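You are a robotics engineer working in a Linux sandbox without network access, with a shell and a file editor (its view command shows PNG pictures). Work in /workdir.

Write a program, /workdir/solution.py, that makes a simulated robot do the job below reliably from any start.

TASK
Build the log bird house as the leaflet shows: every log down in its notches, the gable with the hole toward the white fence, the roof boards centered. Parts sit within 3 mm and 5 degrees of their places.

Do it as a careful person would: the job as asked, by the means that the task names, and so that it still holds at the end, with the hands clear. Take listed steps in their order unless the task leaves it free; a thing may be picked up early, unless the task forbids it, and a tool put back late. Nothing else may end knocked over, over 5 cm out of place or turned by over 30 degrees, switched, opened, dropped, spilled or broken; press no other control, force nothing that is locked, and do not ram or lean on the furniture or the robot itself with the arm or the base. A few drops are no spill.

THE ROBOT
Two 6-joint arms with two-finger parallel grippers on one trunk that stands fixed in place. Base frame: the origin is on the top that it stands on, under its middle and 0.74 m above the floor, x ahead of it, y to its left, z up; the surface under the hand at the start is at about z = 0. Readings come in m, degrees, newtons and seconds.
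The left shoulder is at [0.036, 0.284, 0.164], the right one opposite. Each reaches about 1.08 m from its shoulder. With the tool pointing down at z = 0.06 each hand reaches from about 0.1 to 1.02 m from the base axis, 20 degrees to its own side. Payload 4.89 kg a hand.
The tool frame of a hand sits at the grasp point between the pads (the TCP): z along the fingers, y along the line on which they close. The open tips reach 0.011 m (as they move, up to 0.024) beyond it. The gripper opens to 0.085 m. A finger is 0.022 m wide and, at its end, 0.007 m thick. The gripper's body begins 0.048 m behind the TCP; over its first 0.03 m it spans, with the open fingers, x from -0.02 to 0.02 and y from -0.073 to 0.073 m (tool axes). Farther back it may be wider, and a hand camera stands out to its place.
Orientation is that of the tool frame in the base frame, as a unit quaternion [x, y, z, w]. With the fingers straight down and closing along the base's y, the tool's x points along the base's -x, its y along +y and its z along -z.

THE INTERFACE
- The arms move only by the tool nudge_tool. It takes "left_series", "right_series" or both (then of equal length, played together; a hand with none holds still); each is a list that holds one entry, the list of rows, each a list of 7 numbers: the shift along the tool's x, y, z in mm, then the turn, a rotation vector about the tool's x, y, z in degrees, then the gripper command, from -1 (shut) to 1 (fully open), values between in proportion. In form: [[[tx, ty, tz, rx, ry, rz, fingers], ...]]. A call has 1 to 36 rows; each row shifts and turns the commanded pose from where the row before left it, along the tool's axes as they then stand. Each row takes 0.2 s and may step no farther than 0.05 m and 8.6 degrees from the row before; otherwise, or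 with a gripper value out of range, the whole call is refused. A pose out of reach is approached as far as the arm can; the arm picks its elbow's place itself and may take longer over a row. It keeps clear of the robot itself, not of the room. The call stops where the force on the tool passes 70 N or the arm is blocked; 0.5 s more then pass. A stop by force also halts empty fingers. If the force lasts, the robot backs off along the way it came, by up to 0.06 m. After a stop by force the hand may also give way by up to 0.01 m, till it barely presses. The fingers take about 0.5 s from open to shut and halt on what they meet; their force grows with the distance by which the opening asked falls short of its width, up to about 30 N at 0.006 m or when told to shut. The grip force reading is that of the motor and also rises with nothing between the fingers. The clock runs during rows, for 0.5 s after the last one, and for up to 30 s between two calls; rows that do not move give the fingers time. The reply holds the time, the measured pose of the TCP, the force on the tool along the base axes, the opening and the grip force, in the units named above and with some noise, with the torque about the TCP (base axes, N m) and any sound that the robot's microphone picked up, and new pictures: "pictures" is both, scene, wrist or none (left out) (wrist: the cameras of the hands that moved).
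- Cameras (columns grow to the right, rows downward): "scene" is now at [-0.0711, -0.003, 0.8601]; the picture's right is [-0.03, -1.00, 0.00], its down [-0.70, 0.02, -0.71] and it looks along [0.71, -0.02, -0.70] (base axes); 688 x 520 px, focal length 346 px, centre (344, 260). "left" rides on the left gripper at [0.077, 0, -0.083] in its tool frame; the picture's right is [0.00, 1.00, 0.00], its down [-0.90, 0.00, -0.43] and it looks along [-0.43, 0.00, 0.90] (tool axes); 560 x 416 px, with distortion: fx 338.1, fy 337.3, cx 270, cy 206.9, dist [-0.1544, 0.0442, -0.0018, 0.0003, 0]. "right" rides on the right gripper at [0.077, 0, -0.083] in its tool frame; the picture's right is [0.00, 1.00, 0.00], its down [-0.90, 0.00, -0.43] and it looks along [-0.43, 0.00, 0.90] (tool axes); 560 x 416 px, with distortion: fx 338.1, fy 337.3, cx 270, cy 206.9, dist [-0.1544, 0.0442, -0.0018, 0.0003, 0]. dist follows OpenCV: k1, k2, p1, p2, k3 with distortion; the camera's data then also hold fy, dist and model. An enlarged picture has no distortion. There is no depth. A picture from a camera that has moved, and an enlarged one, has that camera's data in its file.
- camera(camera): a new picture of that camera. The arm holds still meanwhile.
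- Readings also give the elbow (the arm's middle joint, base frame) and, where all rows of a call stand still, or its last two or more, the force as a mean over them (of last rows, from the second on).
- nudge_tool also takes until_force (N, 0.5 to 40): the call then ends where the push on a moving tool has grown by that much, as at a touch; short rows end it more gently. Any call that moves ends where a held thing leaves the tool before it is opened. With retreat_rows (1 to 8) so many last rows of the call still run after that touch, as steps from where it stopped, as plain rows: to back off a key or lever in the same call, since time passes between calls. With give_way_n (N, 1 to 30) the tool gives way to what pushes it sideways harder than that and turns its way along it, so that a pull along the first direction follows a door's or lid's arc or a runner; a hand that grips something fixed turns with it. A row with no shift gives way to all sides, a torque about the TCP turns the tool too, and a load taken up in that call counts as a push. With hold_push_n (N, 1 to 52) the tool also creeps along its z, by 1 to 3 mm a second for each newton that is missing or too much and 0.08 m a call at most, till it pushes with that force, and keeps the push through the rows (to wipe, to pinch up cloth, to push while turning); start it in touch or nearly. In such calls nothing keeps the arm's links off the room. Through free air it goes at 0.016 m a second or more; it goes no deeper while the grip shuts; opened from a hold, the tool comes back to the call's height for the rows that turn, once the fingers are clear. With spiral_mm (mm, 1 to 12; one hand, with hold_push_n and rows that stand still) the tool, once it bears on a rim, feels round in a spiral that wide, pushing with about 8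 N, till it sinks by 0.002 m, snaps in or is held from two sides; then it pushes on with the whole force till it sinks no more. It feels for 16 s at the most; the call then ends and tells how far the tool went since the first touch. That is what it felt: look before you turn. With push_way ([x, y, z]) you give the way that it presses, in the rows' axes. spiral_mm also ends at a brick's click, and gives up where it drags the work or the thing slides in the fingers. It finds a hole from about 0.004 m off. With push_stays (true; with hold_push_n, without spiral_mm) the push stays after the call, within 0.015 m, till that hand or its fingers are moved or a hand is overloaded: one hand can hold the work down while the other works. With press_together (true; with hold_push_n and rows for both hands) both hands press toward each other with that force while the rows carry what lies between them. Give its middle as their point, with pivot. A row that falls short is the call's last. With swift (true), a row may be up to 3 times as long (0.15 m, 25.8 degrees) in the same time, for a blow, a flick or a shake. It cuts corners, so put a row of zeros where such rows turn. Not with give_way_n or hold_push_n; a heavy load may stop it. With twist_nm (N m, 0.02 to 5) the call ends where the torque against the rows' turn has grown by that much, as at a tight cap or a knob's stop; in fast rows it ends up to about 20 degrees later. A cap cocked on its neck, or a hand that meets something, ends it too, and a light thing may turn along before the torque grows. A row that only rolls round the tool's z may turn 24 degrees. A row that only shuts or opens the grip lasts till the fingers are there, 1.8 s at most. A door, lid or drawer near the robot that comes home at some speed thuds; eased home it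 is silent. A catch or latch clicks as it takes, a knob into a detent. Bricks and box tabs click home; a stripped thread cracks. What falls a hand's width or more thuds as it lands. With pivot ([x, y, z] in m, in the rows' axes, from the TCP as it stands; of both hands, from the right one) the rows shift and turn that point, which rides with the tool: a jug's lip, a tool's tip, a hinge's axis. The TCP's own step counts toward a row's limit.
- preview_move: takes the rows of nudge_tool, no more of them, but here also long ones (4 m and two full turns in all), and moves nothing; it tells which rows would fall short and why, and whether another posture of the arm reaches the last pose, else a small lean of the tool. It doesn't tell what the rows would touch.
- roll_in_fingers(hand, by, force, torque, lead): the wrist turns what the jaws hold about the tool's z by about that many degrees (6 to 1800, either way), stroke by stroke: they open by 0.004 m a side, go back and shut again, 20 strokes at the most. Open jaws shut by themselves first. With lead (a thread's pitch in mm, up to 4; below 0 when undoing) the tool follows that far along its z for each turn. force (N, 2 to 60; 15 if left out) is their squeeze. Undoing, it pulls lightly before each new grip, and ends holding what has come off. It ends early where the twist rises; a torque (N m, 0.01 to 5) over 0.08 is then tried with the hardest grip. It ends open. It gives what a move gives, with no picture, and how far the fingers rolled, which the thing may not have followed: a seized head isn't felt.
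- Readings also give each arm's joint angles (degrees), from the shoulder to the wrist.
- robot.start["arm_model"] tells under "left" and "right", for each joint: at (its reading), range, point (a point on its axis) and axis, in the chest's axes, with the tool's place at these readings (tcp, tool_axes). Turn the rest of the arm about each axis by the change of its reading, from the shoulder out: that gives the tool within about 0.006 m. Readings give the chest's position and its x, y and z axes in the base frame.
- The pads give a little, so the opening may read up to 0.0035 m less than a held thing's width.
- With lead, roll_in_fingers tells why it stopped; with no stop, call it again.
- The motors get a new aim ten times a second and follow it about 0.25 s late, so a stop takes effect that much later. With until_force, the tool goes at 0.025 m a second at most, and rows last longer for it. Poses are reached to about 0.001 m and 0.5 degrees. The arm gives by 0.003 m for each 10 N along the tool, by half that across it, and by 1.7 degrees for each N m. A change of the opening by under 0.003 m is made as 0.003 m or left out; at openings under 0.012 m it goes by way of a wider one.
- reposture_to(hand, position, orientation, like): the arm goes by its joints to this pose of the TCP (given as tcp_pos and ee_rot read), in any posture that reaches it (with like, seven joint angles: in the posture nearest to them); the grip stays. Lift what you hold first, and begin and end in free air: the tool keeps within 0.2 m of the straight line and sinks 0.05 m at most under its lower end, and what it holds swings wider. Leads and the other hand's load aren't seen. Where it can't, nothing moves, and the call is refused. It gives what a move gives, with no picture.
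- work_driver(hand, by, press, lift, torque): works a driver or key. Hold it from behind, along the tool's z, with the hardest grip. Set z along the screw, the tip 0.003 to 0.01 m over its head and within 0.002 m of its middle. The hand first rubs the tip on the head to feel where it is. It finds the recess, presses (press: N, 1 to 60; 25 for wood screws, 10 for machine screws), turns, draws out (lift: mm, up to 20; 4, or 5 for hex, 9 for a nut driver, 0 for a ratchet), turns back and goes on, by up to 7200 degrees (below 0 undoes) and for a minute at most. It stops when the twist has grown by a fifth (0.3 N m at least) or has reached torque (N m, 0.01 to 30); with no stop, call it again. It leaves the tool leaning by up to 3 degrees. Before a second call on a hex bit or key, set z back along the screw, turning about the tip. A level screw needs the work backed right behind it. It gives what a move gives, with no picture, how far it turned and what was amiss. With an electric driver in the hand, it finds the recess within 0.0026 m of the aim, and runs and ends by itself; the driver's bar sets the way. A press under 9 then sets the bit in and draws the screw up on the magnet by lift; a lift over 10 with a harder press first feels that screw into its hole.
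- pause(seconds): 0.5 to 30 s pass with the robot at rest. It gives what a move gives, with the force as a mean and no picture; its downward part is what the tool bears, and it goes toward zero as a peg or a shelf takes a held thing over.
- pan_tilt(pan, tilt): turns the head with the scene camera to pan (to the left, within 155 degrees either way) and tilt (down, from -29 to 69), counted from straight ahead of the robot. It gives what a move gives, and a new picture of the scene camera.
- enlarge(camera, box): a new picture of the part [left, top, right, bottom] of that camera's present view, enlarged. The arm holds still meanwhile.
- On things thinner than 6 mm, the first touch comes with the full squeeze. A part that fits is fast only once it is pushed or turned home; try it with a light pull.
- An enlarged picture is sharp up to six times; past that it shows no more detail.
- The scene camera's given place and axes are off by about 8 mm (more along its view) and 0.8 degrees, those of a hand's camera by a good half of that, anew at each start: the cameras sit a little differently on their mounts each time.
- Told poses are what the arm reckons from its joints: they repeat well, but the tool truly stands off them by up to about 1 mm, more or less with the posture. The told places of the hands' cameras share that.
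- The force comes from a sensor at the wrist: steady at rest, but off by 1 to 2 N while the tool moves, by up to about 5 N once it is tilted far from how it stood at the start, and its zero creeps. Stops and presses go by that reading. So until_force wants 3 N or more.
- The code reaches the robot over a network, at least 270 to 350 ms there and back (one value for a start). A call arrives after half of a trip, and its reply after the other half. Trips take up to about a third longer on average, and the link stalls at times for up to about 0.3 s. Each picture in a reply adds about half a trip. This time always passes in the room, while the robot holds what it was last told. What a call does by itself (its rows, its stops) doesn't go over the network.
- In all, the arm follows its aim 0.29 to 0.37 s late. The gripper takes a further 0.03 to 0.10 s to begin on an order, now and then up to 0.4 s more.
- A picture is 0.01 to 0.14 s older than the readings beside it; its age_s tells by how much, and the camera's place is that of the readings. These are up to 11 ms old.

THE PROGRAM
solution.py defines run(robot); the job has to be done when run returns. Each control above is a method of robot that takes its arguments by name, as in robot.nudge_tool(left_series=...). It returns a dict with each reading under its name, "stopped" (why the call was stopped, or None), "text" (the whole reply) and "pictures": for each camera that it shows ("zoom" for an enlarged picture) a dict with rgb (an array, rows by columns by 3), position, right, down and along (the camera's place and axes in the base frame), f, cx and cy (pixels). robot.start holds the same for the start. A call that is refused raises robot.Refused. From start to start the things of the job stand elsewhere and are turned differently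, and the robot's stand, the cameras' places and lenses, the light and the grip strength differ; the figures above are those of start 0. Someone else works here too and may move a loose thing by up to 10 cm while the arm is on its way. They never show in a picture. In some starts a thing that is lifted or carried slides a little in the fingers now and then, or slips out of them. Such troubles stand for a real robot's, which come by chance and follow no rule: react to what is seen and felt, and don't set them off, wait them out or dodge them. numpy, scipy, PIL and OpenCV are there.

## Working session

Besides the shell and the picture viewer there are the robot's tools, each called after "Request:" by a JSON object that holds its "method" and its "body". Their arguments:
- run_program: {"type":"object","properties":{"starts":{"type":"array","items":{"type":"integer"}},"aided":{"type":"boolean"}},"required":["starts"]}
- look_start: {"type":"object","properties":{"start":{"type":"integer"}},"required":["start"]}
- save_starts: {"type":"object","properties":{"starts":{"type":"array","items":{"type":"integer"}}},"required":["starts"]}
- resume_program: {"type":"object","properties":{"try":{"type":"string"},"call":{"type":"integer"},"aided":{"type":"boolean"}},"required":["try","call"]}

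Start 0 reads:
t: 0.0
left_tcp_pos: [0.523, 0.2027, 0.2838]
left_ee_rot: [0.0, 1.0, 0.0, 0.0]
left_contact_force: [0.0, 0.0, 0.0]
left_ft_torque: [0.0, 0.0, 0.0]
left_gripper_width: 0.085
left_grip_force: 0.1
left_joint angles: [9.9, 0.9, 0.0, 98.4, 99.2, 90.0, 9.9]
left_elbow: [0.065, 0.4121, 0.589]
right_tcp_pos: [0.6533, -0.2815, 0.2719]
right_ee_rot: [-0.001, 1.0, 0.0, 0.0]
right_contact_force: [0.0, 0.0, 0.0]
right_ft_torque: [0.0, 0.0, 0.0]
right_gripper_width: 0.085
right_grip_force: 0.1
right_joint angles: [0.4, 14.6, 0.0, 84.4, 99.0, 90.0, 0.3]
right_elbow: [0.167, -0.4119, 0.5751]
chest position: [-0.0002, -0.0001, 0.1639]
chest axes: [[1.0, 0.0, 0.0], [0.0, 1.0, 0.0], [0.0, 0.0, 1.0]]
head pan, tilt: [-2.0, 44.7]
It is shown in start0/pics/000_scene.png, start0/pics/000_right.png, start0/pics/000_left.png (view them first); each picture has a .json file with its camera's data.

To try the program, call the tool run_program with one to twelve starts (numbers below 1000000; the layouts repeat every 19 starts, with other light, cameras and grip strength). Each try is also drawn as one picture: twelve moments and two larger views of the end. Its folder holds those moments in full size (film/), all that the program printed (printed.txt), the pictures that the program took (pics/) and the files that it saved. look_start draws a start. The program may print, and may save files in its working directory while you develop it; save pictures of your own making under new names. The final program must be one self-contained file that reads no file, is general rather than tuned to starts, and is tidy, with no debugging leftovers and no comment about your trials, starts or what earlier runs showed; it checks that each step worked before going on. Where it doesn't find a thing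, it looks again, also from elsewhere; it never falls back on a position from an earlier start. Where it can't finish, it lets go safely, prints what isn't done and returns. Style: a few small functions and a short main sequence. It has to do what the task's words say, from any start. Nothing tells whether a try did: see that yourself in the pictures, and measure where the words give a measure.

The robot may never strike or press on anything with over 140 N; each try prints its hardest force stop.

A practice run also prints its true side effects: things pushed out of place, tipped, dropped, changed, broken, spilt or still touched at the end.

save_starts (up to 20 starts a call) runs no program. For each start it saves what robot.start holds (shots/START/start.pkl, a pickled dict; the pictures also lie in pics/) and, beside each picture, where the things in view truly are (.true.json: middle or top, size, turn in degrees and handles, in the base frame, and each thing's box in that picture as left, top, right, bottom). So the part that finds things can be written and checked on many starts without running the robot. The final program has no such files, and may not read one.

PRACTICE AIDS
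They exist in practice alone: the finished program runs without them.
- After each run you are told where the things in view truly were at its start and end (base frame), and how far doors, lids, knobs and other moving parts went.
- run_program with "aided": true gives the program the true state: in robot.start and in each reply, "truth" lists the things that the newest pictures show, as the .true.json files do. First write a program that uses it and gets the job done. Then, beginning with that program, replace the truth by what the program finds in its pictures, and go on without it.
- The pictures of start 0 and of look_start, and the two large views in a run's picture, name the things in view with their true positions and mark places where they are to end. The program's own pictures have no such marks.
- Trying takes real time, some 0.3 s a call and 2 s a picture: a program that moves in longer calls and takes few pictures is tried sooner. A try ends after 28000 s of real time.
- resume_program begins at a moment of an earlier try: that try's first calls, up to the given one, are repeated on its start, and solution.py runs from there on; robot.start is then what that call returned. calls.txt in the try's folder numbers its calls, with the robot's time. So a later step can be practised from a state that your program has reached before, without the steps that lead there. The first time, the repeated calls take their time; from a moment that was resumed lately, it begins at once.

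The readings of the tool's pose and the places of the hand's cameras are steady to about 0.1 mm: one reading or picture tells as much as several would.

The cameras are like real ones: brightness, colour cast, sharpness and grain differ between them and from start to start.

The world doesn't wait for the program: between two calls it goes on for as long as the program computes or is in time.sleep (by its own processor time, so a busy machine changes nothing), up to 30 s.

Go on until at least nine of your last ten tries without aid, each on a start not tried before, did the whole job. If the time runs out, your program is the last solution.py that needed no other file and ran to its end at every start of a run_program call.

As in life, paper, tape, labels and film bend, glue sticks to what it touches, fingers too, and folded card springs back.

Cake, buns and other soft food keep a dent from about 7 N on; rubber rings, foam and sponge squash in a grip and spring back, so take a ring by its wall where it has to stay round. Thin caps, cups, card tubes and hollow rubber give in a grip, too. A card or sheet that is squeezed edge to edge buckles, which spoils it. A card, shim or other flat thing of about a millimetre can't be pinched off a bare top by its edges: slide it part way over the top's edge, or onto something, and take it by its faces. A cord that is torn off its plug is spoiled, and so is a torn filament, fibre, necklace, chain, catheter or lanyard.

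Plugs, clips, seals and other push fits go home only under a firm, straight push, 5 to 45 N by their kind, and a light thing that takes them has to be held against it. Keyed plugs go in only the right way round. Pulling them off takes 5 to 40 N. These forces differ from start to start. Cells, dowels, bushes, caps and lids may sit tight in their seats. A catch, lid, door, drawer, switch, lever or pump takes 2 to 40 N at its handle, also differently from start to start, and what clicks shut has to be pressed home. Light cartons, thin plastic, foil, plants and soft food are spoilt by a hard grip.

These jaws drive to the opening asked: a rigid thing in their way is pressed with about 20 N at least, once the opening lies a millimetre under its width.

```bash
cd /workdir; ls -laR . | head -50; cat start0/pics/*.json; nproc; free -g; python3 -c "import cv2, scipy, numpy; print(cv2.__version__, scipy.__version__, numpy.__version__)"
```

```text
.:
total 16
drwxr-xr-x  4 agent agent 4096 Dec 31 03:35 .
drwxr-xr-x 22 root  root  4096 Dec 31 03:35 ..
drwxr-xr-x  2 agent agent 4096 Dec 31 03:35 pics
drwxr-xr-x  3 agent agent 4096 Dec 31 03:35 start0

./pics:
total 8
drwxr-xr-x 2 agent agent 4096 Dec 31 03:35 .
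drwxr-xr-x 4 agent agent 4096 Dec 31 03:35 ..

./start0:
total 12
drwxr-xr-x 3 agent agent 4096 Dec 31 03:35 .
drwxr-xr-x 4 agent agent 4096 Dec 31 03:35 ..
drwxr-xr-x 2 agent agent 4096 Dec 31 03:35 pics

./start0/pics:
total 1224
drwxr-xr-x 2 agent agent   4096 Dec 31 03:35 .
drwxr-xr-x 3 agent agent   4096 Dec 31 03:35 ..
-rw-r--r-- 1 agent agent    271 Jan  1  1970 000_left.json
-rw-r--r-- 1 agent agent 328743 Jan  1  1970 000_left.png
-rw-r--r-- 1 agent agent    273 Jan  1  1970 000_right.json
-rw-r--r-- 1 agent agent 366725 Jan  1  1970 000_right.png
-rw-r--r-- 1 agent agent    197 Jan  1  1970 000_scene.json
-rw-r--r-- 1 agent agent 531082 Jan  1  1970 000_scene.png
{"position": [0.447, 0.2029, 0.3671], "right": [0.0005, 1.0, 0.0006], "down": [0.903, -0.0007, 0.4296], "along": [0.4296, 0.0004, -0.903], "f": 338.1, "cx": 270.0, "cy": 206.9, "fy": 337.3, "dist": [-0.1544, 0.0442, -0.0018, 0.0003, 0], "model": "radial", "age_s": 0.047}{"position": [0.5754, -0.282, 0.3545], "right": [-0.0015, 1.0, 0.002], "down": [0.9033, 0.0005, 0.4289], "along": [0.4289, 0.0025, -0.9033], "f": 338.1, "cx": 270.0, "cy": 206.9, "fy": 337.3, "dist": [-0.1544, 0.0442, -0.0018, 0.0003, 0], "model": "radial", "age_s": 0.042}{"position": [-0.0711, -0.003, 0.8601], "right": [-0.0341, -0.9994, 0.0], "down": [-0.7033, 0.024, -0.7104], "along": [0.71, -0.0242, -0.7038], "f": 346.4, "cx": 344.0, "cy": 260.0, "age_s": 0.035}2
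               total        used        free      shared  buff/cache   available
Mem:               3           0           3           0           0           3
Swap:              0           0           0
4.12.0 1.16.1 2.3.5
```

View /workdir/start0/pics/000_scene.png

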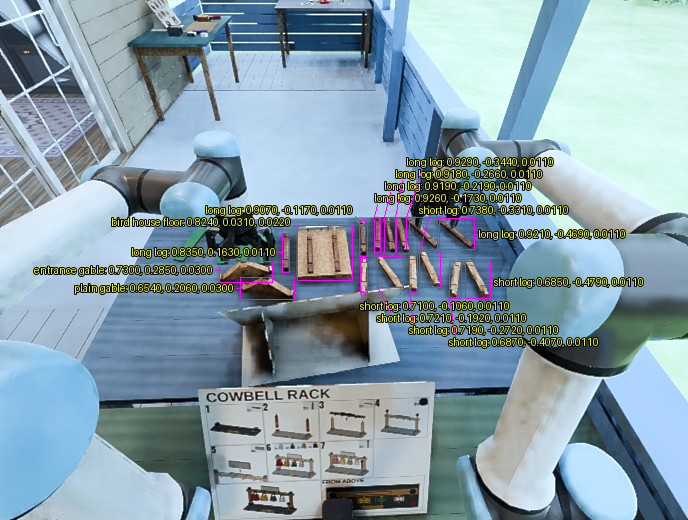

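View /workdir/start0/pics/000_right.png

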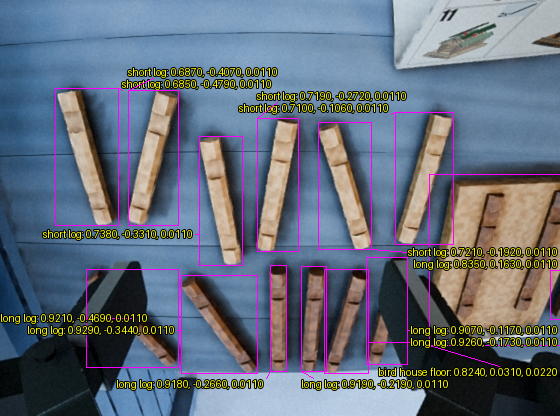

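View /workdir/start0/pics/000_left.png

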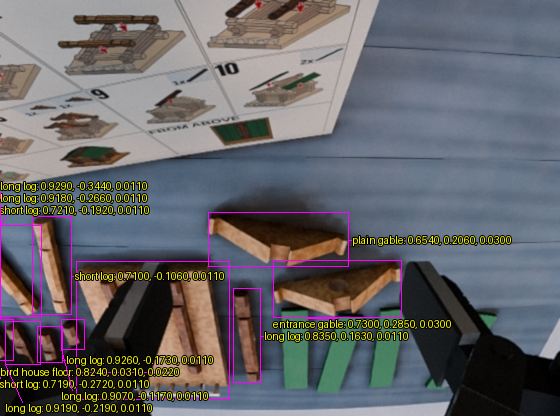

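Request:
{"method": "save_starts", "body": {"starts": [0,1,2,3,4,5,6,7,8,9,10,11,12,13,14,15,16,17,18]}}

```text
shots/0: start.pkl, pics/000_scene.true.json, pics/000_right.true.json, pics/000_left.true.json
shots/1: start.pkl, pics/000_scene.true.json, pics/000_right.true.json, pics/000_left.true.json
shots/2: start.pkl, pics/000_scene.true.json, pics/000_right.true.json, pics/000_left.true.json
shots/3: start.pkl, pics/000_scene.true.json, pics/000_right.true.json, pics/000_left.true.json
shots/4: start.pkl, pics/000_scene.true.json, pics/000_right.true.json, pics/000_left.true.json
shots/5: start.pkl, pics/000_scene.true.json, pics/000_right.true.json, pics/000_left.true.json
shots/6: start.pkl, pics/000_scene.true.json, pics/000_right.true.json, pics/000_left.true.json
shots/7: start.pkl, pics/000_scene.true.json, pics/000_right.true.json, pics/000_left.true.json
shots/8: start.pkl, pics/000_scene.true.json, pics/000_right.true.json, pics/000_left.true.json
shots/9: start.pkl, pics/000_scene.true.json, pics/000_right.true.json, pics/000_left.true.json
shots/10: start.pkl, pics/000_scene.true.json, pics/000_right.true.json, pics/000_left.true.json
shots/11: start.pkl, pics/000_scene.true.json, pics/000_right.true.json, pics/000_left.true.json
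shots/12: start.pkl, pics/000_scene.true.json, pics/000_right.true.json, pics/000_left.true.json
shots/13: start.pkl, pics/000_scene.true.json, pics/000_right.true.json, pics/000_left.true.json
shots/14: start.pkl, pics/000_scene.true.json, pics/000_right.true.json, pics/000_left.true.json
shots/15: start.pkl, pics/000_scene.true.json, pics/000_right.true.json, pics/000_left.true.json
shots/16: start.pkl, pics/000_scene.true.json, pics/000_right.true.json, pics/000_left.true.json
shots/17: start.pkl, pics/000_scene.true.json, pics/000_right.true.json, pics/000_left.true.json
shots/18: start.pkl, pics/000_scene.true.json, pics/000_right.true.json, pics/000_left.true.json
```

Request:
{"method": "look_start", "body": {"start": 1}}

```text
t: 0.0
left_tcp_pos: [0.5447, 0.1342, 0.2731]
left_ee_rot: [0.0, 1.0, -0.001, 0.0]
left_contact_force: [0.0, 0.0, 0.0]
left_ft_torque: [0.0, 0.0, 0.0]
left_gripper_width: 0.0852
left_grip_force: 0.1
left_joint angles: [16.7, 8.2, 0.0, 92.0, 100.3, 90.0, 16.7]
left_elbow: [0.116, 0.3959, 0.5849]
right_tcp_pos: [0.6534, -0.2819, 0.2717]
right_ee_rot: [0.0, 1.0, 0.0, 0.0]
right_contact_force: [0.0, 0.0, 0.0]
right_ft_torque: [0.0, 0.0, 0.0]
right_gripper_width: 0.0852
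right_grip_force: 0.1
right_joint angles: [0.4, 14.6, 0.0, 84.4, 99.0, 90.0, 0.4]
right_elbow: [0.167, -0.4119, 0.5749]
chest position: [0.0001, 0.0, 0.1639]
chest axes: [[1.0, 0.0, 0.0], [0.0, 1.0, 0.0], [0.0, 0.0, 1.0]]
head pan, tilt: [-1.6, 35.4]
pictures: runs/002_start1/pics/000_scene.png, runs/002_start1/pics/000_right.png, runs/002_start1/pics/000_left.png
```

```bash
cd /workdir; ls -R shots/0 runs; python3 -c "
import pickle,json
s=pickle.load(open('shots/0/start.pkl','rb'))
for k,v in s.items():
    if k=='pictures':
        for c,p in v.items():
            print(c,{kk:(vv if kk!='rgb' else vv.shape) for kk,vv in p.items()})
    else: print(k,':',v)
"; for c in scene left right; do echo; echo $c; cat shots/0/pics/000_$c.true.json; done
```

```text
runs:
002_start1

runs/002_start1:
pics

runs/002_start1/pics:
000_left.json
000_left.png
000_right.json
000_right.png
000_scene.json
000_scene.png

shots/0:
pics
start.pkl

shots/0/pics:
000_left.json
000_left.png
000_left.true.json
000_right.json
000_right.png
000_right.true.json
000_scene.json
000_scene.png
000_scene.true.json
stopped : None
text : t: 0.0
left_tcp_pos: [0.523, 0.2027, 0.2838]
left_ee_rot: [0.0, 1.0, 0.0, 0.0]
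left_contact_force: [0.0, 0.0, 0.0]
left_ft_torque: [0.0, 0.0, 0.0]
left_gripper_width: 0.085
left_grip_force: 0.1
left_joint angles: [9.9, 0.9, 0.0, 98.4, 99.2, 90.0, 9.9]
left_elbow: [0.065, 0.4121, 0.589]
right_tcp_pos: [0.6533, -0.2815, 0.2719]
right_ee_rot: [-0.001, 1.0, 0.0, 0.0]
right_contact_force: [0.0, 0.0, 0.0]
right_ft_torque: [0.0, 0.0, 0.0]
right_gripper_width: 0.085
right_grip_force: 0.1
right_joint angles: [0.4, 14.6, 0.0, 84.4, 99.0, 90.0, 0.3]
right_elbow: [0.167, -0.4119, 0.5751]
chest position: [-0.0002, -0.0001, 0.1639]
chest axes: [[1.0, 0.0, 0.0], [0.0, 1.0, 0.0], [0.0, 0.0, 1.0]]
head pan, tilt: [-2.0, 44.7]
t : 0.0
left_tcp_pos : [0.523, 0.2027, 0.2838]
left_ee_rot : [0.0, 1.0, 0.0, 0.0]
left_contact_force : [0.0, 0.0, 0.0]
left_ft_torque : [0.0, 0.0, 0.0]
left_gripper_width : 0.085
left_grip_force : 0.1
left_joint angles : [9.9, 0.9, 0.0, 98.4, 99.2, 90.0, 9.9]
left_elbow : [0.065, 0.4121, 0.589]
right_tcp_pos : [0.6533, -0.2815, 0.2719]
right_ee_rot : [-0.001, 1.0, 0.0, 0.0]
right_contact_force : [0.0, 0.0, 0.0]
right_ft_torque : [0.0, 0.0, 0.0]
right_gripper_width : 0.085
right_grip_force : 0.1
right_joint angles : [0.4, 14.6, 0.0, 84.4, 99.0, 90.0, 0.3]
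right_elbow : [0.167, -0.4119, 0.5751]
chest position : [-0.0002, -0.0001, 0.1639]
chest axes : [[1.0, 0.0, 0.0], [0.0, 1.0, 0.0], [0.0, 0.0, 1.0]]
head pan, tilt : [-2.0, 44.7]
scene {'position': array([-0.0711, -0.003 ,  0.8601]), 'right': array([-0.0341, -0.9994,  0.    ]), 'down': array([-0.7033,  0.024 , -0.7104]), 'along': array([ 0.71  , -0.0242, -0.7038]), 'f': 346.4, 'cx': 344.0, 'cy': 260.0, 'age_s': 0.035, 'rgb': (520, 688, 3)}
right {'position': array([ 0.5754, -0.282 ,  0.3545]), 'right': array([-0.0015,  1.    ,  0.002 ]), 'down': array([9.033e-01, 5.000e-04, 4.289e-01]), 'along': array([ 0.4289,  0.0025, -0.9033]), 'f': 338.1, 'cx': 270.0, 'cy': 206.9, 'fy': 337.3, 'dist': array([-0.1544,  0.0442, -0.0018,  0.0003,  0.    ]), 'model': 'radial', 'age_s': 0.042, 'rgb': (416, 560, 3)}
left {'position': array([0.447 , 0.2029, 0.3671]), 'right': array([5.e-04, 1.e+00, 6.e-04]), 'down': array([ 9.030e-01, -7.000e-04,  4.296e-01]), 'along': array([ 4.296e-01,  4.000e-04, -9.030e-01]), 'f': 338.1, 'cx': 270.0, 'cy': 206.9, 'fy': 337.3, 'dist': array([-0.1544,  0.0442, -0.0018,  0.0003,  0.    ]), 'model': 'radial', 'age_s': 0.047, 'rgb': (416, 560, 3)}
arm_model : {'left': {'at': [9.94, 0.9, 0.0, 98.35, 99.25, 89.98, 9.93], 'range': [[-170.0, 170.0], [-95.0, 112.0], [0.0, 0.0], [2.0, 164.0], [-66.0, 273.0], [-170.0, 170.0], [-175.0, 175.0]], 'point': [[0.06, 0.42, 0.0], [0.0362, 0.2841, 0.0], [0.0362, 0.2841, 0.0], [0.0654, 0.412, 0.425], [0.4465, 0.3452, 0.362], [0.4245, 0.2201, 0.362], [0.523, 0.2028, 0.2619]], 'axis': [[0.0, 0.0, -1.0], [0.1726, 0.985, 0.0], [0.0, 0.0, 0.0], [0.1726, 0.985, 0.0], [-0.1726, -0.985, 0.0], [0.985, -0.1726, -0.0001], [0.0002, 0.0004, 1.0]], 'slides': [False, False, False, False, False, False, False], 'tcp': [0.523, 0.2027, 0.1199],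 'tool_axes': [[-1.0, 0.0001, 0.0002], [0.0001, 1.0, -0.0004], [-0.0002, -0.0004, -1.0]]}, 'right': {'at': [0.42, 14.62, 0.0, 84.4, 98.99, 89.95, 0.3], 'range': [[-170.0, 170.0], [-95.0, 112.0], [0.0, 0.0], [2.0, 164.0], [-66.0, 273.0], [-170.0, 170.0], [-175.0, 175.0]], 'point': [[0.06, -0.42, 0.0], [0.059, -0.282, 0.0], [0.059, -0.282, 0.0], [0.1672, -0.4122, 0.4113], [0.5544, -0.4094, 0.3498], [0.5534, -0.2824, 0.3498], [0.6534, -0.2816, 0.2498]], 'axis': [[0.0, 0.0, 1.0], [-0.0073, 1.0, 0.0], [0.0, 0.0, 0.0], [-0.0073, 1.0, 0.0], [0.0073, -1.0, 0.0], [-1.0, -0.0073, 0.0005], [-0.0005, 0.0008, -1.0]], 'slides': [False, False, False, False, False, False, False], 'tcp': [0.6533, -0.2814, 0.1077], 'tool_axes': [[-1.0, -0.002, 0.0005], [-0.002, 1.0, 0.0008], [-0.0005, 0.0008, -1.0]]}}

scene
{"time_s": 0.0, "things": [{"name": "bird house floor", "centre": [0.824, 0.031, 0.022], "size": [0.18, 0.235, 0.043], "yaw": 93.0, "tilt": 0, "foot_top_z": [0.0, 0.043], "box": [297, 225, 352, 280]}, {"name": "short log", "centre": [0.71, -0.106, 0.011], "size": [0.15, 0.02, 0.022], "yaw": 174.0, "tilt": 0, "foot_top_z": [0.0, 0.022], "box": [360, 258, 367, 292]}, {"name": "short log", "centre": [0.721, -0.192, 0.011], "size": [0.15, 0.02, 0.022], "yaw": -159.0, "tilt": 0, "foot_top_z": [0.0, 0.022], "box": [377, 256, 403, 287]}, {"name": "short log", "centre": [0.738, -0.331, 0.011], "size": [0.15, 0.02, 0.022], "yaw": 7.0, "tilt": 0, "foot_top_z": [0.0, 0.022], "box": [419, 251, 440, 287]}, {"name": "short log", "centre": [0.719, -0.272, 0.011], "size": [0.15, 0.02, 0.022], "yaw": 171.0, "tilt": 0, "foot_top_z": [0.0, 0.022], "box": [409, 255, 417, 292]}, {"name": "short log", "centre": [0.685, -0.479, 0.011], "size": [0.15, 0.02, 0.022], "yaw": 5.0, "tilt": 0, "foot_top_z": [0.0,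 0.022], "box": [465, 261, 490, 298]}, {"name": "short log", "centre": [0.687, -0.407, 0.011], "size": [0.15, 0.02, 0.022], "yaw": 159.0, "tilt": 0, "foot_top_z": [0.0, 0.022], "box": [449, 261, 461, 298]}, {"name": "long log", "centre": [0.907, -0.117, 0.011], "size": [0.18, 0.02, 0.022], "yaw": 178.0, "tilt": 0, "foot_top_z": [0.0, 0.022], "box": [359, 220, 367, 256]}, {"name": "long log", "centre": [0.926, -0.173, 0.011], "size": [0.18, 0.02, 0.022], "yaw": 173.0, "tilt": 0, "foot_top_z": [0.0, 0.022], "box": [374, 217, 380, 252]}, {"name": "long log", "centre": [0.919, -0.219, 0.011], "size": [0.18, 0.02, 0.022], "yaw": -180.0, "tilt": 0, "foot_top_z": [0.0, 0.022], "box": [384, 217, 396, 253]}, {"name": "long log", "centre": [0.918, -0.266, 0.011], "size": [0.18, 0.02, 0.022], "yaw": -179.0, "tilt": 0, "foot_top_z": [0.0, 0.022], "box": [395, 217, 409, 253]}, {"name": "long log", "centre": [0.921, -0.469, 0.011], "size": [0.18, 0.02, 0.022], "yaw": -152.0, "tilt": 0, "foot_top_z": [0.0, 0.022], "box": [437, 218, 474, 249]}, {"name": "long log", "centre": [0.929, -0.344, 0.011], "size": [0.18, 0.02, 0.022], "yaw": 25.0, "tilt": 0, "foot_top_z": [0.0, 0.022], "box": [406, 217, 439, 249]}, {"name": "long log", "centre": [0.835, 0.163, 0.011], "size": [0.18, 0.02, 0.022], "yaw": -176.0, "tilt": 0, "foot_top_z": [0.0, 0.022], "box": [282, 233, 289, 272]}, {"name": "entrance gable", "centre": [0.73, 0.285, 0.03], "size": [0.168, 0.02, 0.061], "yaw": 102.0, "tilt": 0, "foot_top_z": [0.0, 0.061], "box": [219, 261, 272, 282]}, {"name": "plain gable", "centre": [0.654, 0.206, 0.03], "size": [0.168, 0.02, 0.061], "yaw": 79.0, "tilt": 0, "foot_top_z": [0.0, 0.061], "box": [240, 277, 294, 299]}]}
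left
{"time_s": 0.0, "things": [{"name": "bird house floor", "centre": [0.824, 0.031, 0.022], "size": [0.18, 0.235, 0.043], "yaw": 93.0, "tilt": 0, "foot_top_z": [0.0, 0.043], "box": [76, 261, 229, 399]}, {"name": "short log", "centre": [0.71, -0.106, 0.011], "size": [0.15, 0.02, 0.022], "yaw": 174.0, "tilt": 0, "foot_top_z": [0.0, 0.022], "box": [32, 216, 71, 314]}, {"name": "short log", "centre": [0.721, -0.192, 0.011], "size": [0.15, 0.02, 0.022], "yaw": -159.0, "tilt": 0, "foot_top_z": [0.0, 0.022], "box": [-28, 225, 41, 316]}, {"name": "short log", "centre": [0.738, -0.331, 0.011], "size": [0.15, 0.02, 0.022], "yaw": 7.0, "tilt": 0, "foot_top_z": [0.0, 0.022]}, {"name": "short log", "centre": [0.719, -0.272, 0.011], "size": [0.15, 0.02, 0.022], "yaw": 171.0, "tilt": 0, "foot_top_z": [0.0, 0.022], "box": [-26, 295, -23, 309]}, {"name": "short log", "centre": [0.685, -0.479, 0.011], "size": [0.15, 0.02, 0.022], "yaw": 5.0, "tilt": 0, "foot_top_z": [0.0, 0.022]}, {"name": "short log", "centre": [0.687, -0.407, 0.011], "size": [0.15, 0.02, 0.022], "yaw": 159.0, "tilt": 0, "foot_top_z": [0.0, 0.022]}, {"name": "long log", "centre": [0.907, -0.117, 0.011], "size": [0.18, 0.02, 0.022], "yaw": 178.0, "tilt": 0, "foot_top_z": [0.0, 0.022], "box": [61, 319, 84, 349]}, {"name": "long log", "centre": [0.926, -0.173, 0.011], "size": [0.18, 0.02, 0.022], "yaw": 173.0, "tilt": 0, "foot_top_z": [0.0, 0.022], "box": [37, 326, 62, 362]}, {"name": "long log", "centre": [0.919, -0.219, 0.011], "size": [0.18, 0.02, 0.022], "yaw": -180.0, "tilt": 0, "foot_top_z": [0.0, 0.022], "box": [5, 321, 40, 364]}, {"name": "long log", "centre": [0.918, -0.266, 0.011], "size": [0.18, 0.02, 0.022], "yaw": -179.0, "tilt": 0, "foot_top_z": [0.0, 0.022], "box": [-21, 319, 13, 360]}, {"name": "long log",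 "centre": [0.921, -0.469, 0.011], "size": [0.18, 0.02, 0.022], "yaw": -152.0, "tilt": 0, "foot_top_z": [0.0, 0.022]}, {"name": "long log", "centre": [0.929, -0.344, 0.011], "size": [0.18, 0.02, 0.022], "yaw": 25.0, "tilt": 0, "foot_top_z": [0.0, 0.022], "box": [-23, 357, -12, 376]}, {"name": "long log", "centre": [0.835, 0.163, 0.011], "size": [0.18, 0.02, 0.022], "yaw": -176.0, "tilt": 0, "foot_top_z": [0.0, 0.022], "box": [233, 288, 260, 382]}, {"name": "entrance gable", "centre": [0.73, 0.285, 0.03], "size": [0.168, 0.02, 0.061], "yaw": 102.0, "tilt": 0, "foot_top_z": [0.0, 0.061], "box": [273, 260, 401, 317]}, {"name": "plain gable", "centre": [0.654, 0.206, 0.03], "size": [0.168, 0.02, 0.061], "yaw": 79.0, "tilt": 0, "foot_top_z": [0.0, 0.061], "box": [208, 212, 348, 266]}]}
right
{"time_s": 0.0, "things": [{"name": "bird house floor", "centre": [0.824, 0.031, 0.022], "size": [0.18, 0.235, 0.043], "yaw": 93.0, "tilt": 0, "foot_top_z": [0.0, 0.043], "box": [429, 174, 569, 345]}, {"name": "short log", "centre": [0.71, -0.106, 0.011], "size": [0.15, 0.02, 0.022], "yaw": 174.0, "tilt": 0, "foot_top_z": [0.0, 0.022], "box": [395, 112, 453, 244]}, {"name": "short log", "centre": [0.721, -0.192, 0.011], "size": [0.15, 0.02, 0.022], "yaw": -159.0, "tilt": 0, "foot_top_z": [0.0, 0.022], "box": [318, 122, 371, 249]}, {"name": "short log", "centre": [0.738, -0.331, 0.011], "size": [0.15, 0.02, 0.022], "yaw": 7.0, "tilt": 0, "foot_top_z": [0.0, 0.022], "box": [199, 136, 242, 265]}, {"name": "short log", "centre": [0.719, -0.272, 0.011], "size": [0.15, 0.02, 0.022], "yaw": 171.0, "tilt": 0, "foot_top_z": [0.0, 0.022], "box": [257, 118, 298, 251]}, {"name": "short log", "centre": [0.685, -0.479, 0.011], "size": [0.15, 0.02, 0.022], "yaw": 5.0, "tilt": 0, "foot_top_z": [0.0, 0.022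], "box": [55, 88, 118, 225]}, {"name": "short log", "centre": [0.687, -0.407, 0.011], "size": [0.15, 0.02, 0.022], "yaw": 159.0, "tilt": 0, "foot_top_z": [0.0, 0.022], "box": [128, 90, 178, 225]}, {"name": "long log", "centre": [0.907, -0.117, 0.011], "size": [0.18, 0.02, 0.022], "yaw": 178.0, "tilt": 0, "foot_top_z": [0.0, 0.022], "box": [366, 257, 407, 364]}, {"name": "long log", "centre": [0.926, -0.173, 0.011], "size": [0.18, 0.02, 0.022], "yaw": 173.0, "tilt": 0, "foot_top_z": [0.0, 0.022], "box": [324, 269, 368, 373]}, {"name": "long log", "centre": [0.919, -0.219, 0.011], "size": [0.18, 0.02, 0.022], "yaw": -180.0, "tilt": 0, "foot_top_z": [0.0, 0.022], "box": [301, 266, 326, 371]}, {"name": "long log", "centre": [0.918, -0.266, 0.011], "size": [0.18, 0.02, 0.022], "yaw": -179.0, "tilt": 0, "foot_top_z": [0.0, 0.022], "box": [270, 265, 286, 371]}, {"name": "long log", "centre": [0.921, -0.469, 0.011], "size": [0.18, 0.02, 0.022], "yaw": -152.0, "tilt": 0, "foot_top_z": [0.0, 0.022], "box": [86, 269, 178, 367]}, {"name": "long log", "centre": [0.929, -0.344, 0.011], "size": [0.18, 0.02, 0.022], "yaw": 25.0, "tilt": 0, "foot_top_z": [0.0, 0.022], "box": [181, 275, 257, 373]}, {"name": "long log", "centre": [0.835, 0.163, 0.011], "size": [0.18, 0.02, 0.022], "yaw": -176.0, "tilt": 0, "foot_top_z": [0.0, 0.022], "box": [550, 270, 568, 319]}, {"name": "entrance gable", "centre": [0.73, 0.285, 0.03], "size": [0.168, 0.02, 0.061], "yaw": 102.0, "tilt": 0, "foot_top_z": [0.0, 0.061]}, {"name": "plain gable", "centre": [0.654, 0.206, 0.03], "size": [0.168, 0.02, 0.061], "yaw": 79.0, "tilt": 0, "foot_top_z": [0.0, 0.061]}]}
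```

View /workdir/runs/002_start1/pics/000_scene.png

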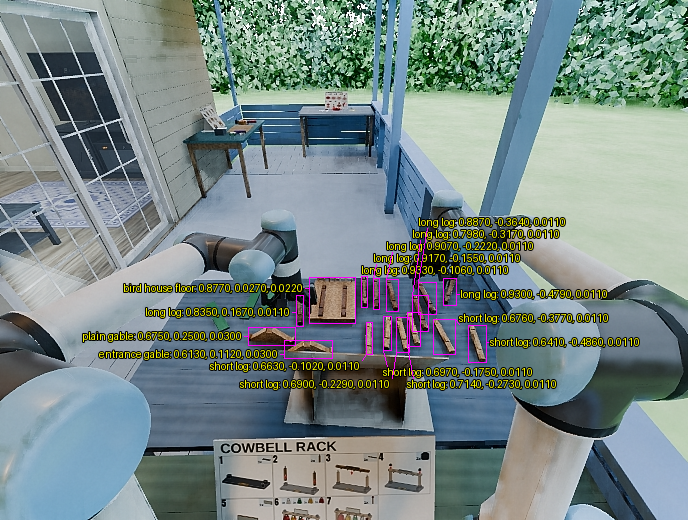

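```bash
cd /workdir; mkdir -p v; python3 -c "
import pickle,cv2,numpy as np
for n in (0,1,2):
    s=pickle.load(open(f'shots/{n}/start.pkl','rb'))
    for c,p in s['pictures'].items():
        cv2.imwrite(f'v/s{n}_{c}.png',cv2.resize(p['rgb'][:,:,::-1],None,fx=2,fy=2,interpolation=cv2.INTER_CUBIC))
"
python3 - <<'E'
import json,glob
for n in range(19):
    th={}
    t=json.load(open(f'/workdir/shots/{n}/pics/000_scene.true.json'))['things']
    print(n,len(t),{x['name'] for x in t})
    for x in t:
        if 'log' not in x['name']: print('   ',x['name'],x['centre'],x['size'],x['yaw'],x['tilt'])
E
```

```text
0 16 {'entrance gable', 'long log', 'short log', 'plain gable', 'bird house floor'}
    bird house floor [0.824, 0.031, 0.022] [0.18, 0.235, 0.043] 93.0 0
    entrance gable [0.73, 0.285, 0.03] [0.168, 0.02, 0.061] 102.0 0
    plain gable [0.654, 0.206, 0.03] [0.168, 0.02, 0.061] 79.0 0
1 16 {'entrance gable', 'long log', 'short log', 'plain gable', 'bird house floor'}
    bird house floor [0.877, 0.027, 0.022] [0.18, 0.235, 0.043] 87.0 0
    entrance gable [0.613, 0.112, 0.03] [0.168, 0.02, 0.061] -87.0 0
    plain gable [0.675, 0.25, 0.03] [0.168, 0.02, 0.061] -97.0 0
2 16 {'entrance gable', 'long log', 'short log', 'plain gable', 'bird house floor'}
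    bird house floor [0.839, 0.034, 0.022] [0.18, 0.235, 0.043] -95.0 0
    entrance gable [0.738, 0.444, 0.03] [0.168, 0.02, 0.061] 70.0 0
    plain gable [0.679, 0.192, 0.03] [0.168, 0.02, 0.061] 85.0 0
3 16 {'entrance gable', 'long log', 'short log', 'plain gable', 'bird house floor'}
    bird house floor [0.837, 0.049, 0.022] [0.18, 0.235, 0.043] 92.0 0
    entrance gable [0.609, 0.264, 0.03] [0.168, 0.02, 0.061] 95.0 0
    plain gable [0.681, 0.277, 0.03] [0.168, 0.02, 0.061] 73.0 0
4 16 {'entrance gable', 'long log', 'short log', 'plain gable', 'bird house floor'}
    bird house floor [0.854, -0.03, 0.022] [0.18, 0.235, 0.043] 89.0 0
    entrance gable [0.769, 0.199, 0.03] [0.168, 0.02, 0.061] 85.0 0
    plain gable [0.688, 0.169, 0.03] [0.168, 0.02, 0.061] -115.0 0
5 16 {'entrance gable', 'long log', 'short log', 'plain gable', 'bird house floor'}
    bird house floor [0.833, 0.03, 0.022] [0.18, 0.235, 0.043] 90.0 0
    entrance gable [0.757, 0.256, 0.03] [0.168, 0.02, 0.061] 73.0 0
    plain gable [0.693, 0.258, 0.03] [0.168, 0.02, 0.061] 87.0 0
6 16 {'entrance gable', 'long log', 'short log', 'plain gable', 'bird house floor'}
    bird house floor [0.792, 0.009, 0.022] [0.18, 0.235, 0.043] -88.0 0
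    entrance gable [0.608, 0.091, 0.03] [0.168, 0.02, 0.061] -73.0 0
    plain gable [0.659, 0.25, 0.03] [0.168, 0.02, 0.061] 155.0 0
7 16 {'entrance gable', 'long log', 'short log', 'plain gable', 'bird house floor'}
    bird house floor [0.804, 0.044, 0.022] [0.18, 0.235, 0.043] 90.0 0
    entrance gable [0.707, 0.305, 0.03] [0.168, 0.02, 0.061] -107.0 0
    plain gable [0.616, 0.228, 0.03] [0.168, 0.02, 0.061] -101.0 0
8 16 {'entrance gable', 'long log', 'short log', 'plain gable', 'bird house floor'}
    bird house floor [0.812, 0.097, 0.022] [0.18, 0.235, 0.043] 97.0 0
    entrance gable [0.729, 0.322, 0.03] [0.168, 0.02, 0.061] -120.0 0
    plain gable [0.705, 0.474, 0.03] [0.168, 0.02, 0.061] 20.0 0
9 16 {'entrance gable', 'long log', 'short log', 'plain gable', 'bird house floor'}
    bird house floor [0.87, -0.022, 0.022] [0.18, 0.235, 0.043] 85.0 0
    entrance gable [0.685, 0.017, 0.03] [0.168, 0.02, 0.061] 72.0 0
    plain gable [0.615, 0.165, 0.03] [0.168, 0.02, 0.061] -91.0 0
10 16 {'entrance gable', 'long log', 'short log', 'plain gable', 'bird house floor'}
    bird house floor [0.718, -0.076, 0.022] [0.18, 0.235, 0.043] 85.0 0
    entrance gable [0.638, 0.14, 0.03] [0.168, 0.02, 0.061] 120.0 0
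    plain gable [0.656, 0.299, 0.03] [0.168, 0.02, 0.061] -142.0 0
11 16 {'entrance gable', 'long log', 'short log', 'plain gable', 'bird house floor'}
    bird house floor [0.827, -0.093, 0.022] [0.18, 0.235, 0.043] 92.0 0
    entrance gable [0.767, 0.171, 0.03] [0.168, 0.02, 0.061] 89.0 0
    plain gable [0.631, 0.127, 0.03] [0.168, 0.02, 0.061] 122.0 0
12 16 {'entrance gable', 'long log', 'short log', 'plain gable', 'bird house floor'}
    bird house floor [0.802, 0.004, 0.022] [0.18, 0.235, 0.043] 89.0 0
    entrance gable [0.75, 0.213, 0.03] [0.168, 0.02, 0.061] 102.0 0
    plain gable [0.63, 0.272, 0.03] [0.168, 0.02, 0.061] -75.0 0
13 16 {'entrance gable', 'long log', 'short log', 'plain gable', 'bird house floor'}
    bird house floor [0.825, 0.013, 0.022] [0.18, 0.235, 0.043] 92.0 0
    entrance gable [0.637, 0.322, 0.03] [0.168, 0.02, 0.061] -81.0 0
    plain gable [0.896, 0.235, 0.03] [0.168, 0.02, 0.061] 1.0 0
14 16 {'entrance gable', 'long log', 'short log', 'plain gable', 'bird house floor'}
    bird house floor [0.833, 0.03, 0.022] [0.18, 0.235, 0.043] 90.0 0
    entrance gable [0.773, 0.348, 0.03] [0.168, 0.02, 0.061] 89.0 0
    plain gable [0.657, 0.221, 0.03] [0.168, 0.02, 0.061] -148.0 0
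15 16 {'entrance gable', 'long log', 'short log', 'plain gable', 'bird house floor'}
    bird house floor [0.863, 0.027, 0.022] [0.18, 0.235, 0.043] 84.0 0
    entrance gable [0.655, 0.402, 0.03] [0.168, 0.02, 0.061] 169.0 0
    plain gable [0.74, 0.248, 0.03] [0.168, 0.02, 0.061] 111.0 0
16 16 {'entrance gable', 'long log', 'short log', 'plain gable', 'bird house floor'}
    bird house floor [0.804, 0.037, 0.022] [0.18, 0.235, 0.043] 89.0 0
    entrance gable [0.73, 0.248, 0.03] [0.168, 0.02, 0.061] -85.0 0
    plain gable [0.664, 0.268, 0.03] [0.168, 0.02, 0.061] 92.0 0
17 16 {'entrance gable', 'long log', 'short log', 'plain gable', 'bird house floor'}
    bird house floor [0.833, 0.03, 0.022] [0.18, 0.235, 0.043] 90.0 0
    entrance gable [0.747, 0.374, 0.03] [0.168, 0.02, 0.061] -160.0 0
    plain gable [0.632, 0.139, 0.03] [0.168, 0.02, 0.061] 61.0 0
18 16 {'entrance gable', 'long log', 'short log', 'plain gable', 'bird house floor'}
    bird house floor [0.901, 0.04, 0.022] [0.18, 0.235, 0.043] 92.0 0
    entrance gable [0.622, 0.348, 0.03] [0.168, 0.02, 0.061] -167.0 0
    plain gable [0.717, 0.148, 0.03] [0.168, 0.02, 0.061] 69.0 0
```

View /workdir/v/s0_scene.png

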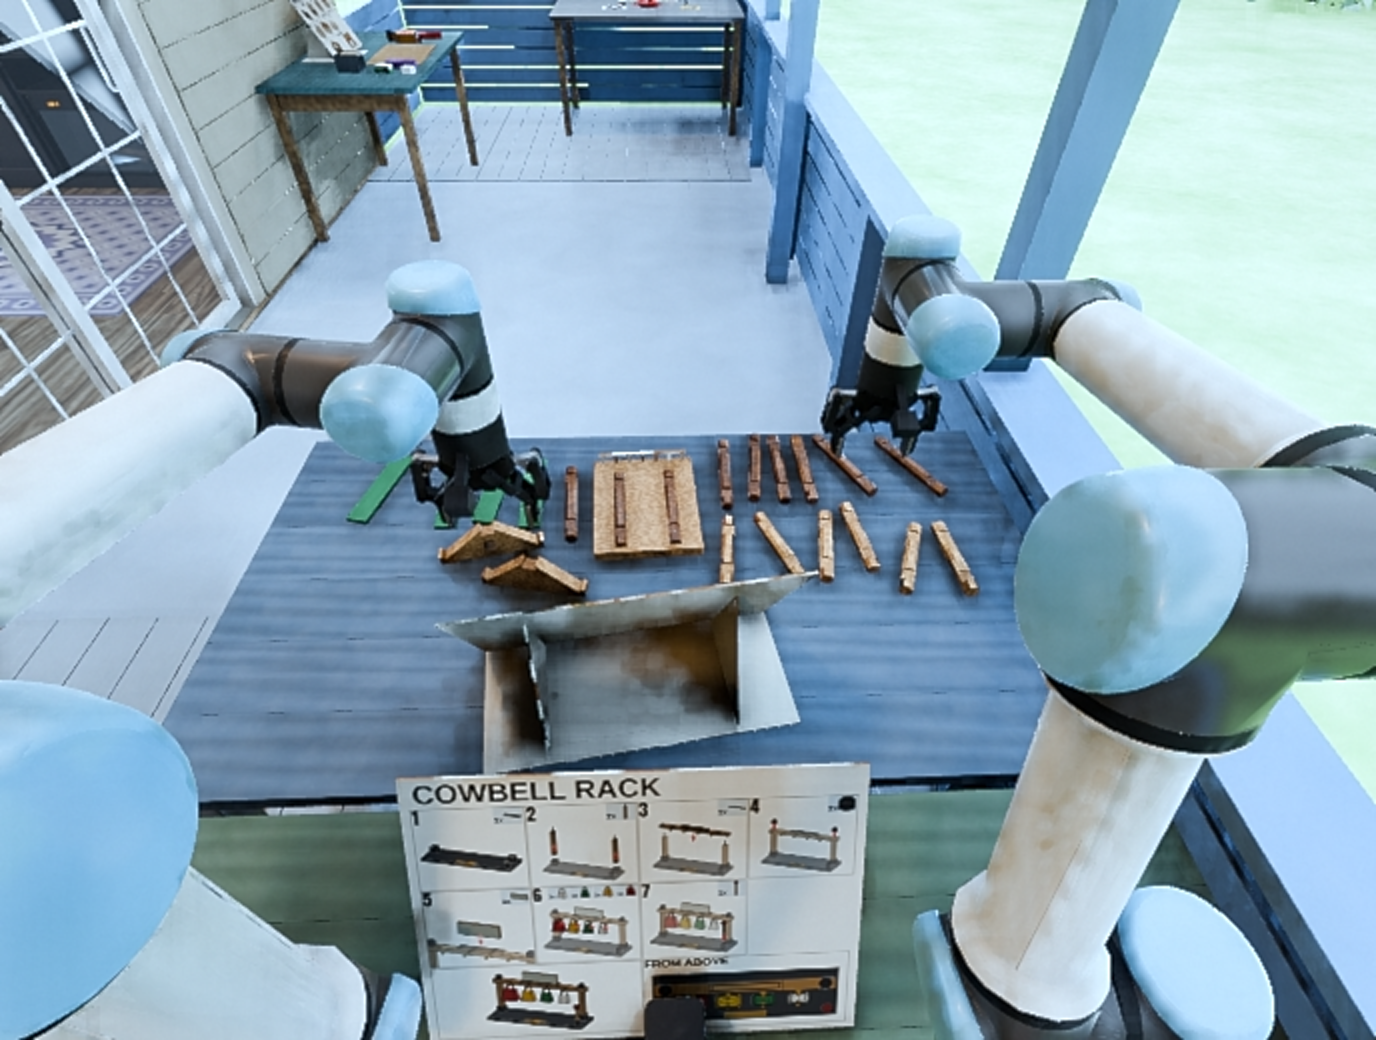

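View /workdir/v/s0_left.png

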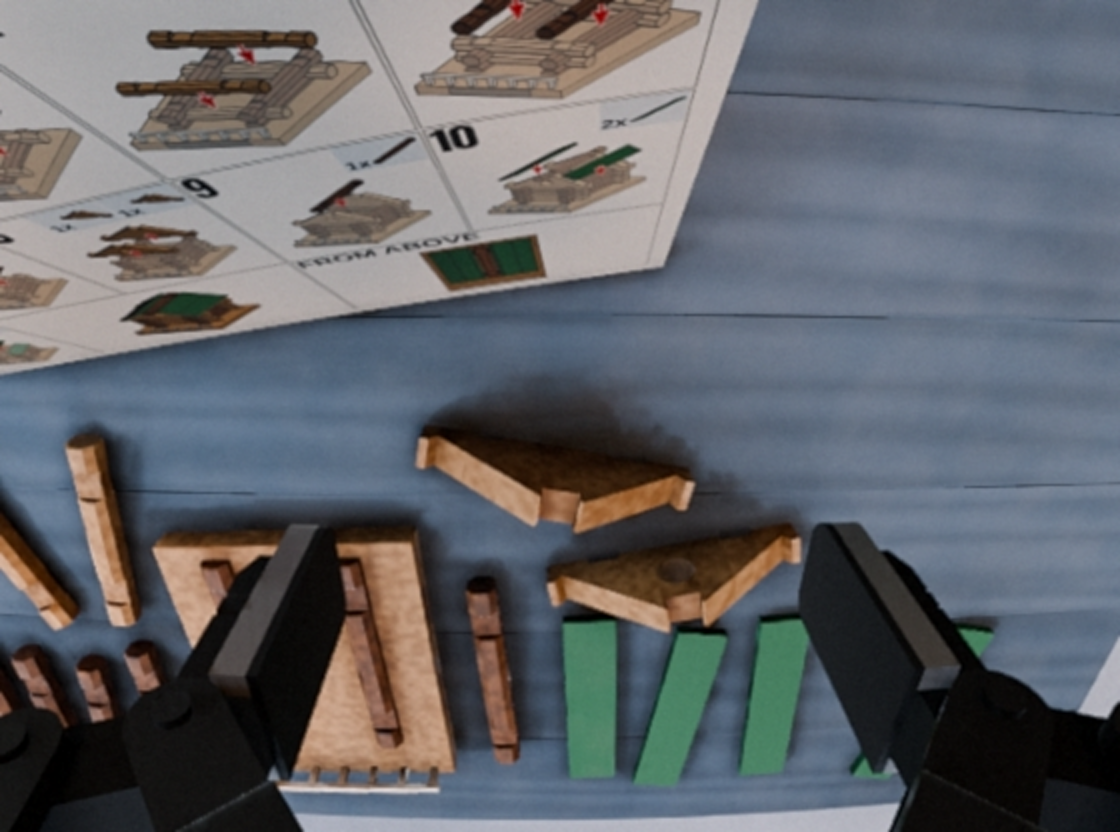

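```bash
mkdir -p /workdir/dev && cd /workdir && cat > dev/base0.py <<'E'
import pickle
import numpy as np
import cv2
from scipy.spatial.transform import Rotation as Rot

DOWN = np.diag([-1.0, 1.0, -1.0])


def rz(deg):
    return Rot.from_euler('z', deg, degrees=True).as_matrix()


def ry(deg):
    return Rot.from_euler('y', deg, degrees=True).as_matrix()


def rx(deg):
    return Rot.from_euler('x', deg, degrees=True).as_matrix()


class Arm:
    def __init__(self, robot, side):
        self.robot, self.side = robot, side
        self.grip = 1.0
        self.take(robot.start)

    def take(self, r):
        self.r = r
        self.p = np.array(r[self.side + '_tcp_pos'], float)
        self.R = Rot.from_quat(r[self.side + '_ee_rot']).as_matrix()

    def rows(self, p, R, step=0.04, turn=8.0):
        w = Rot.from_matrix(self.R.T @ R).as_rotvec()
        n = int(max(1, np.ceil(np.linalg.norm(p - self.p) / step), np.ceil(np.degrees(np.linalg.norm(w)) / turn)))
        out, Rc = [], self.R
        for i in range(n):
            out.append([*(Rc.T @ (p - self.p) / n * 1000), *np.degrees(w / n), self.grip])
            Rc = Rc @ Rot.from_rotvec(w / n).as_matrix()
        return [[float(v) for v in r] for r in out]

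    def go(self, p, R=None, step=0.04, **kw):
        p = np.array(p, float)
        R = self.R if R is None else R
        rows = self.rows(p, R, step)
        for i in range(0, len(rows), 36):
            r = self.robot.nudge_tool(**{self.side + '_series': [rows[i:i + 36]]}, **kw)
        self.take(r)
        print('go', self.side, np.round(p, 4), 'err mm', np.round((self.p - p) * 1000, 1), 'deg', np.round(np.degrees(Rot.from_matrix(R.T @ self.R).as_rotvec()), 2), r['stopped'], r[self.side + '_joint angles'], 't', r['t'])
        return r


SHOTS = []


def keep(name, r, arm):
    for c, pic in r['pictures'].items():
        SHOTS.append((name, c, pic, arm.p.copy(), arm.R.copy()))
    pickle.dump(SHOTS, open('shots.pkl', 'wb'))
E
cat dev/base0.py - > solution.py <<'E'


def run(robot):
    L, Rr = Arm(robot, 'left'), Arm(robot, 'right')
    L.go([0.6, 0.3, 0.36], DOWN)
    L.go([0.72, 0.1, 0.36], rz(-90) @ DOWN)
    r = L.go([0.72, 0.03, 0.33], ry(25) @ rz(-179) @ DOWN, pictures='both')
    print(r['text'])
    keep('leaf', r, L)
    for box in ([0, 0, 280, 208], [280, 0, 560, 208], [140, 100, 420, 308]):
        r = robot.enlarge(camera='left', box=box)
        keep('leafz', r, L)
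    print(r['text'], r.keys(), {k: v for k, v in r['pictures']['zoom'].items() if k != 'rgb'})
    L.go([0.72, 0.1, 0.36], rz(-90) @ DOWN)
    r = L.go([0.82, 0.03, 0.2], DOWN, pictures='wrist')
    keep('floor', r, L)
    r = L.go([0.72, 0.25, 0.16], DOWN, pictures='wrist')
    keep('gab', r, L)
    r = L.go([0.88, 0.33, 0.16], DOWN, pictures='wrist')
    keep('boards', r, L)
    r = Rr.go([0.72, -0.27, 0.14], DOWN, pictures='wrist')
    keep('logs', r, Rr)
    r = Rr.go([0.92, -0.27, 0.14], DOWN, pictures='wrist')
    keep('logs', r, Rr)
E
```

```text
(no output)
```

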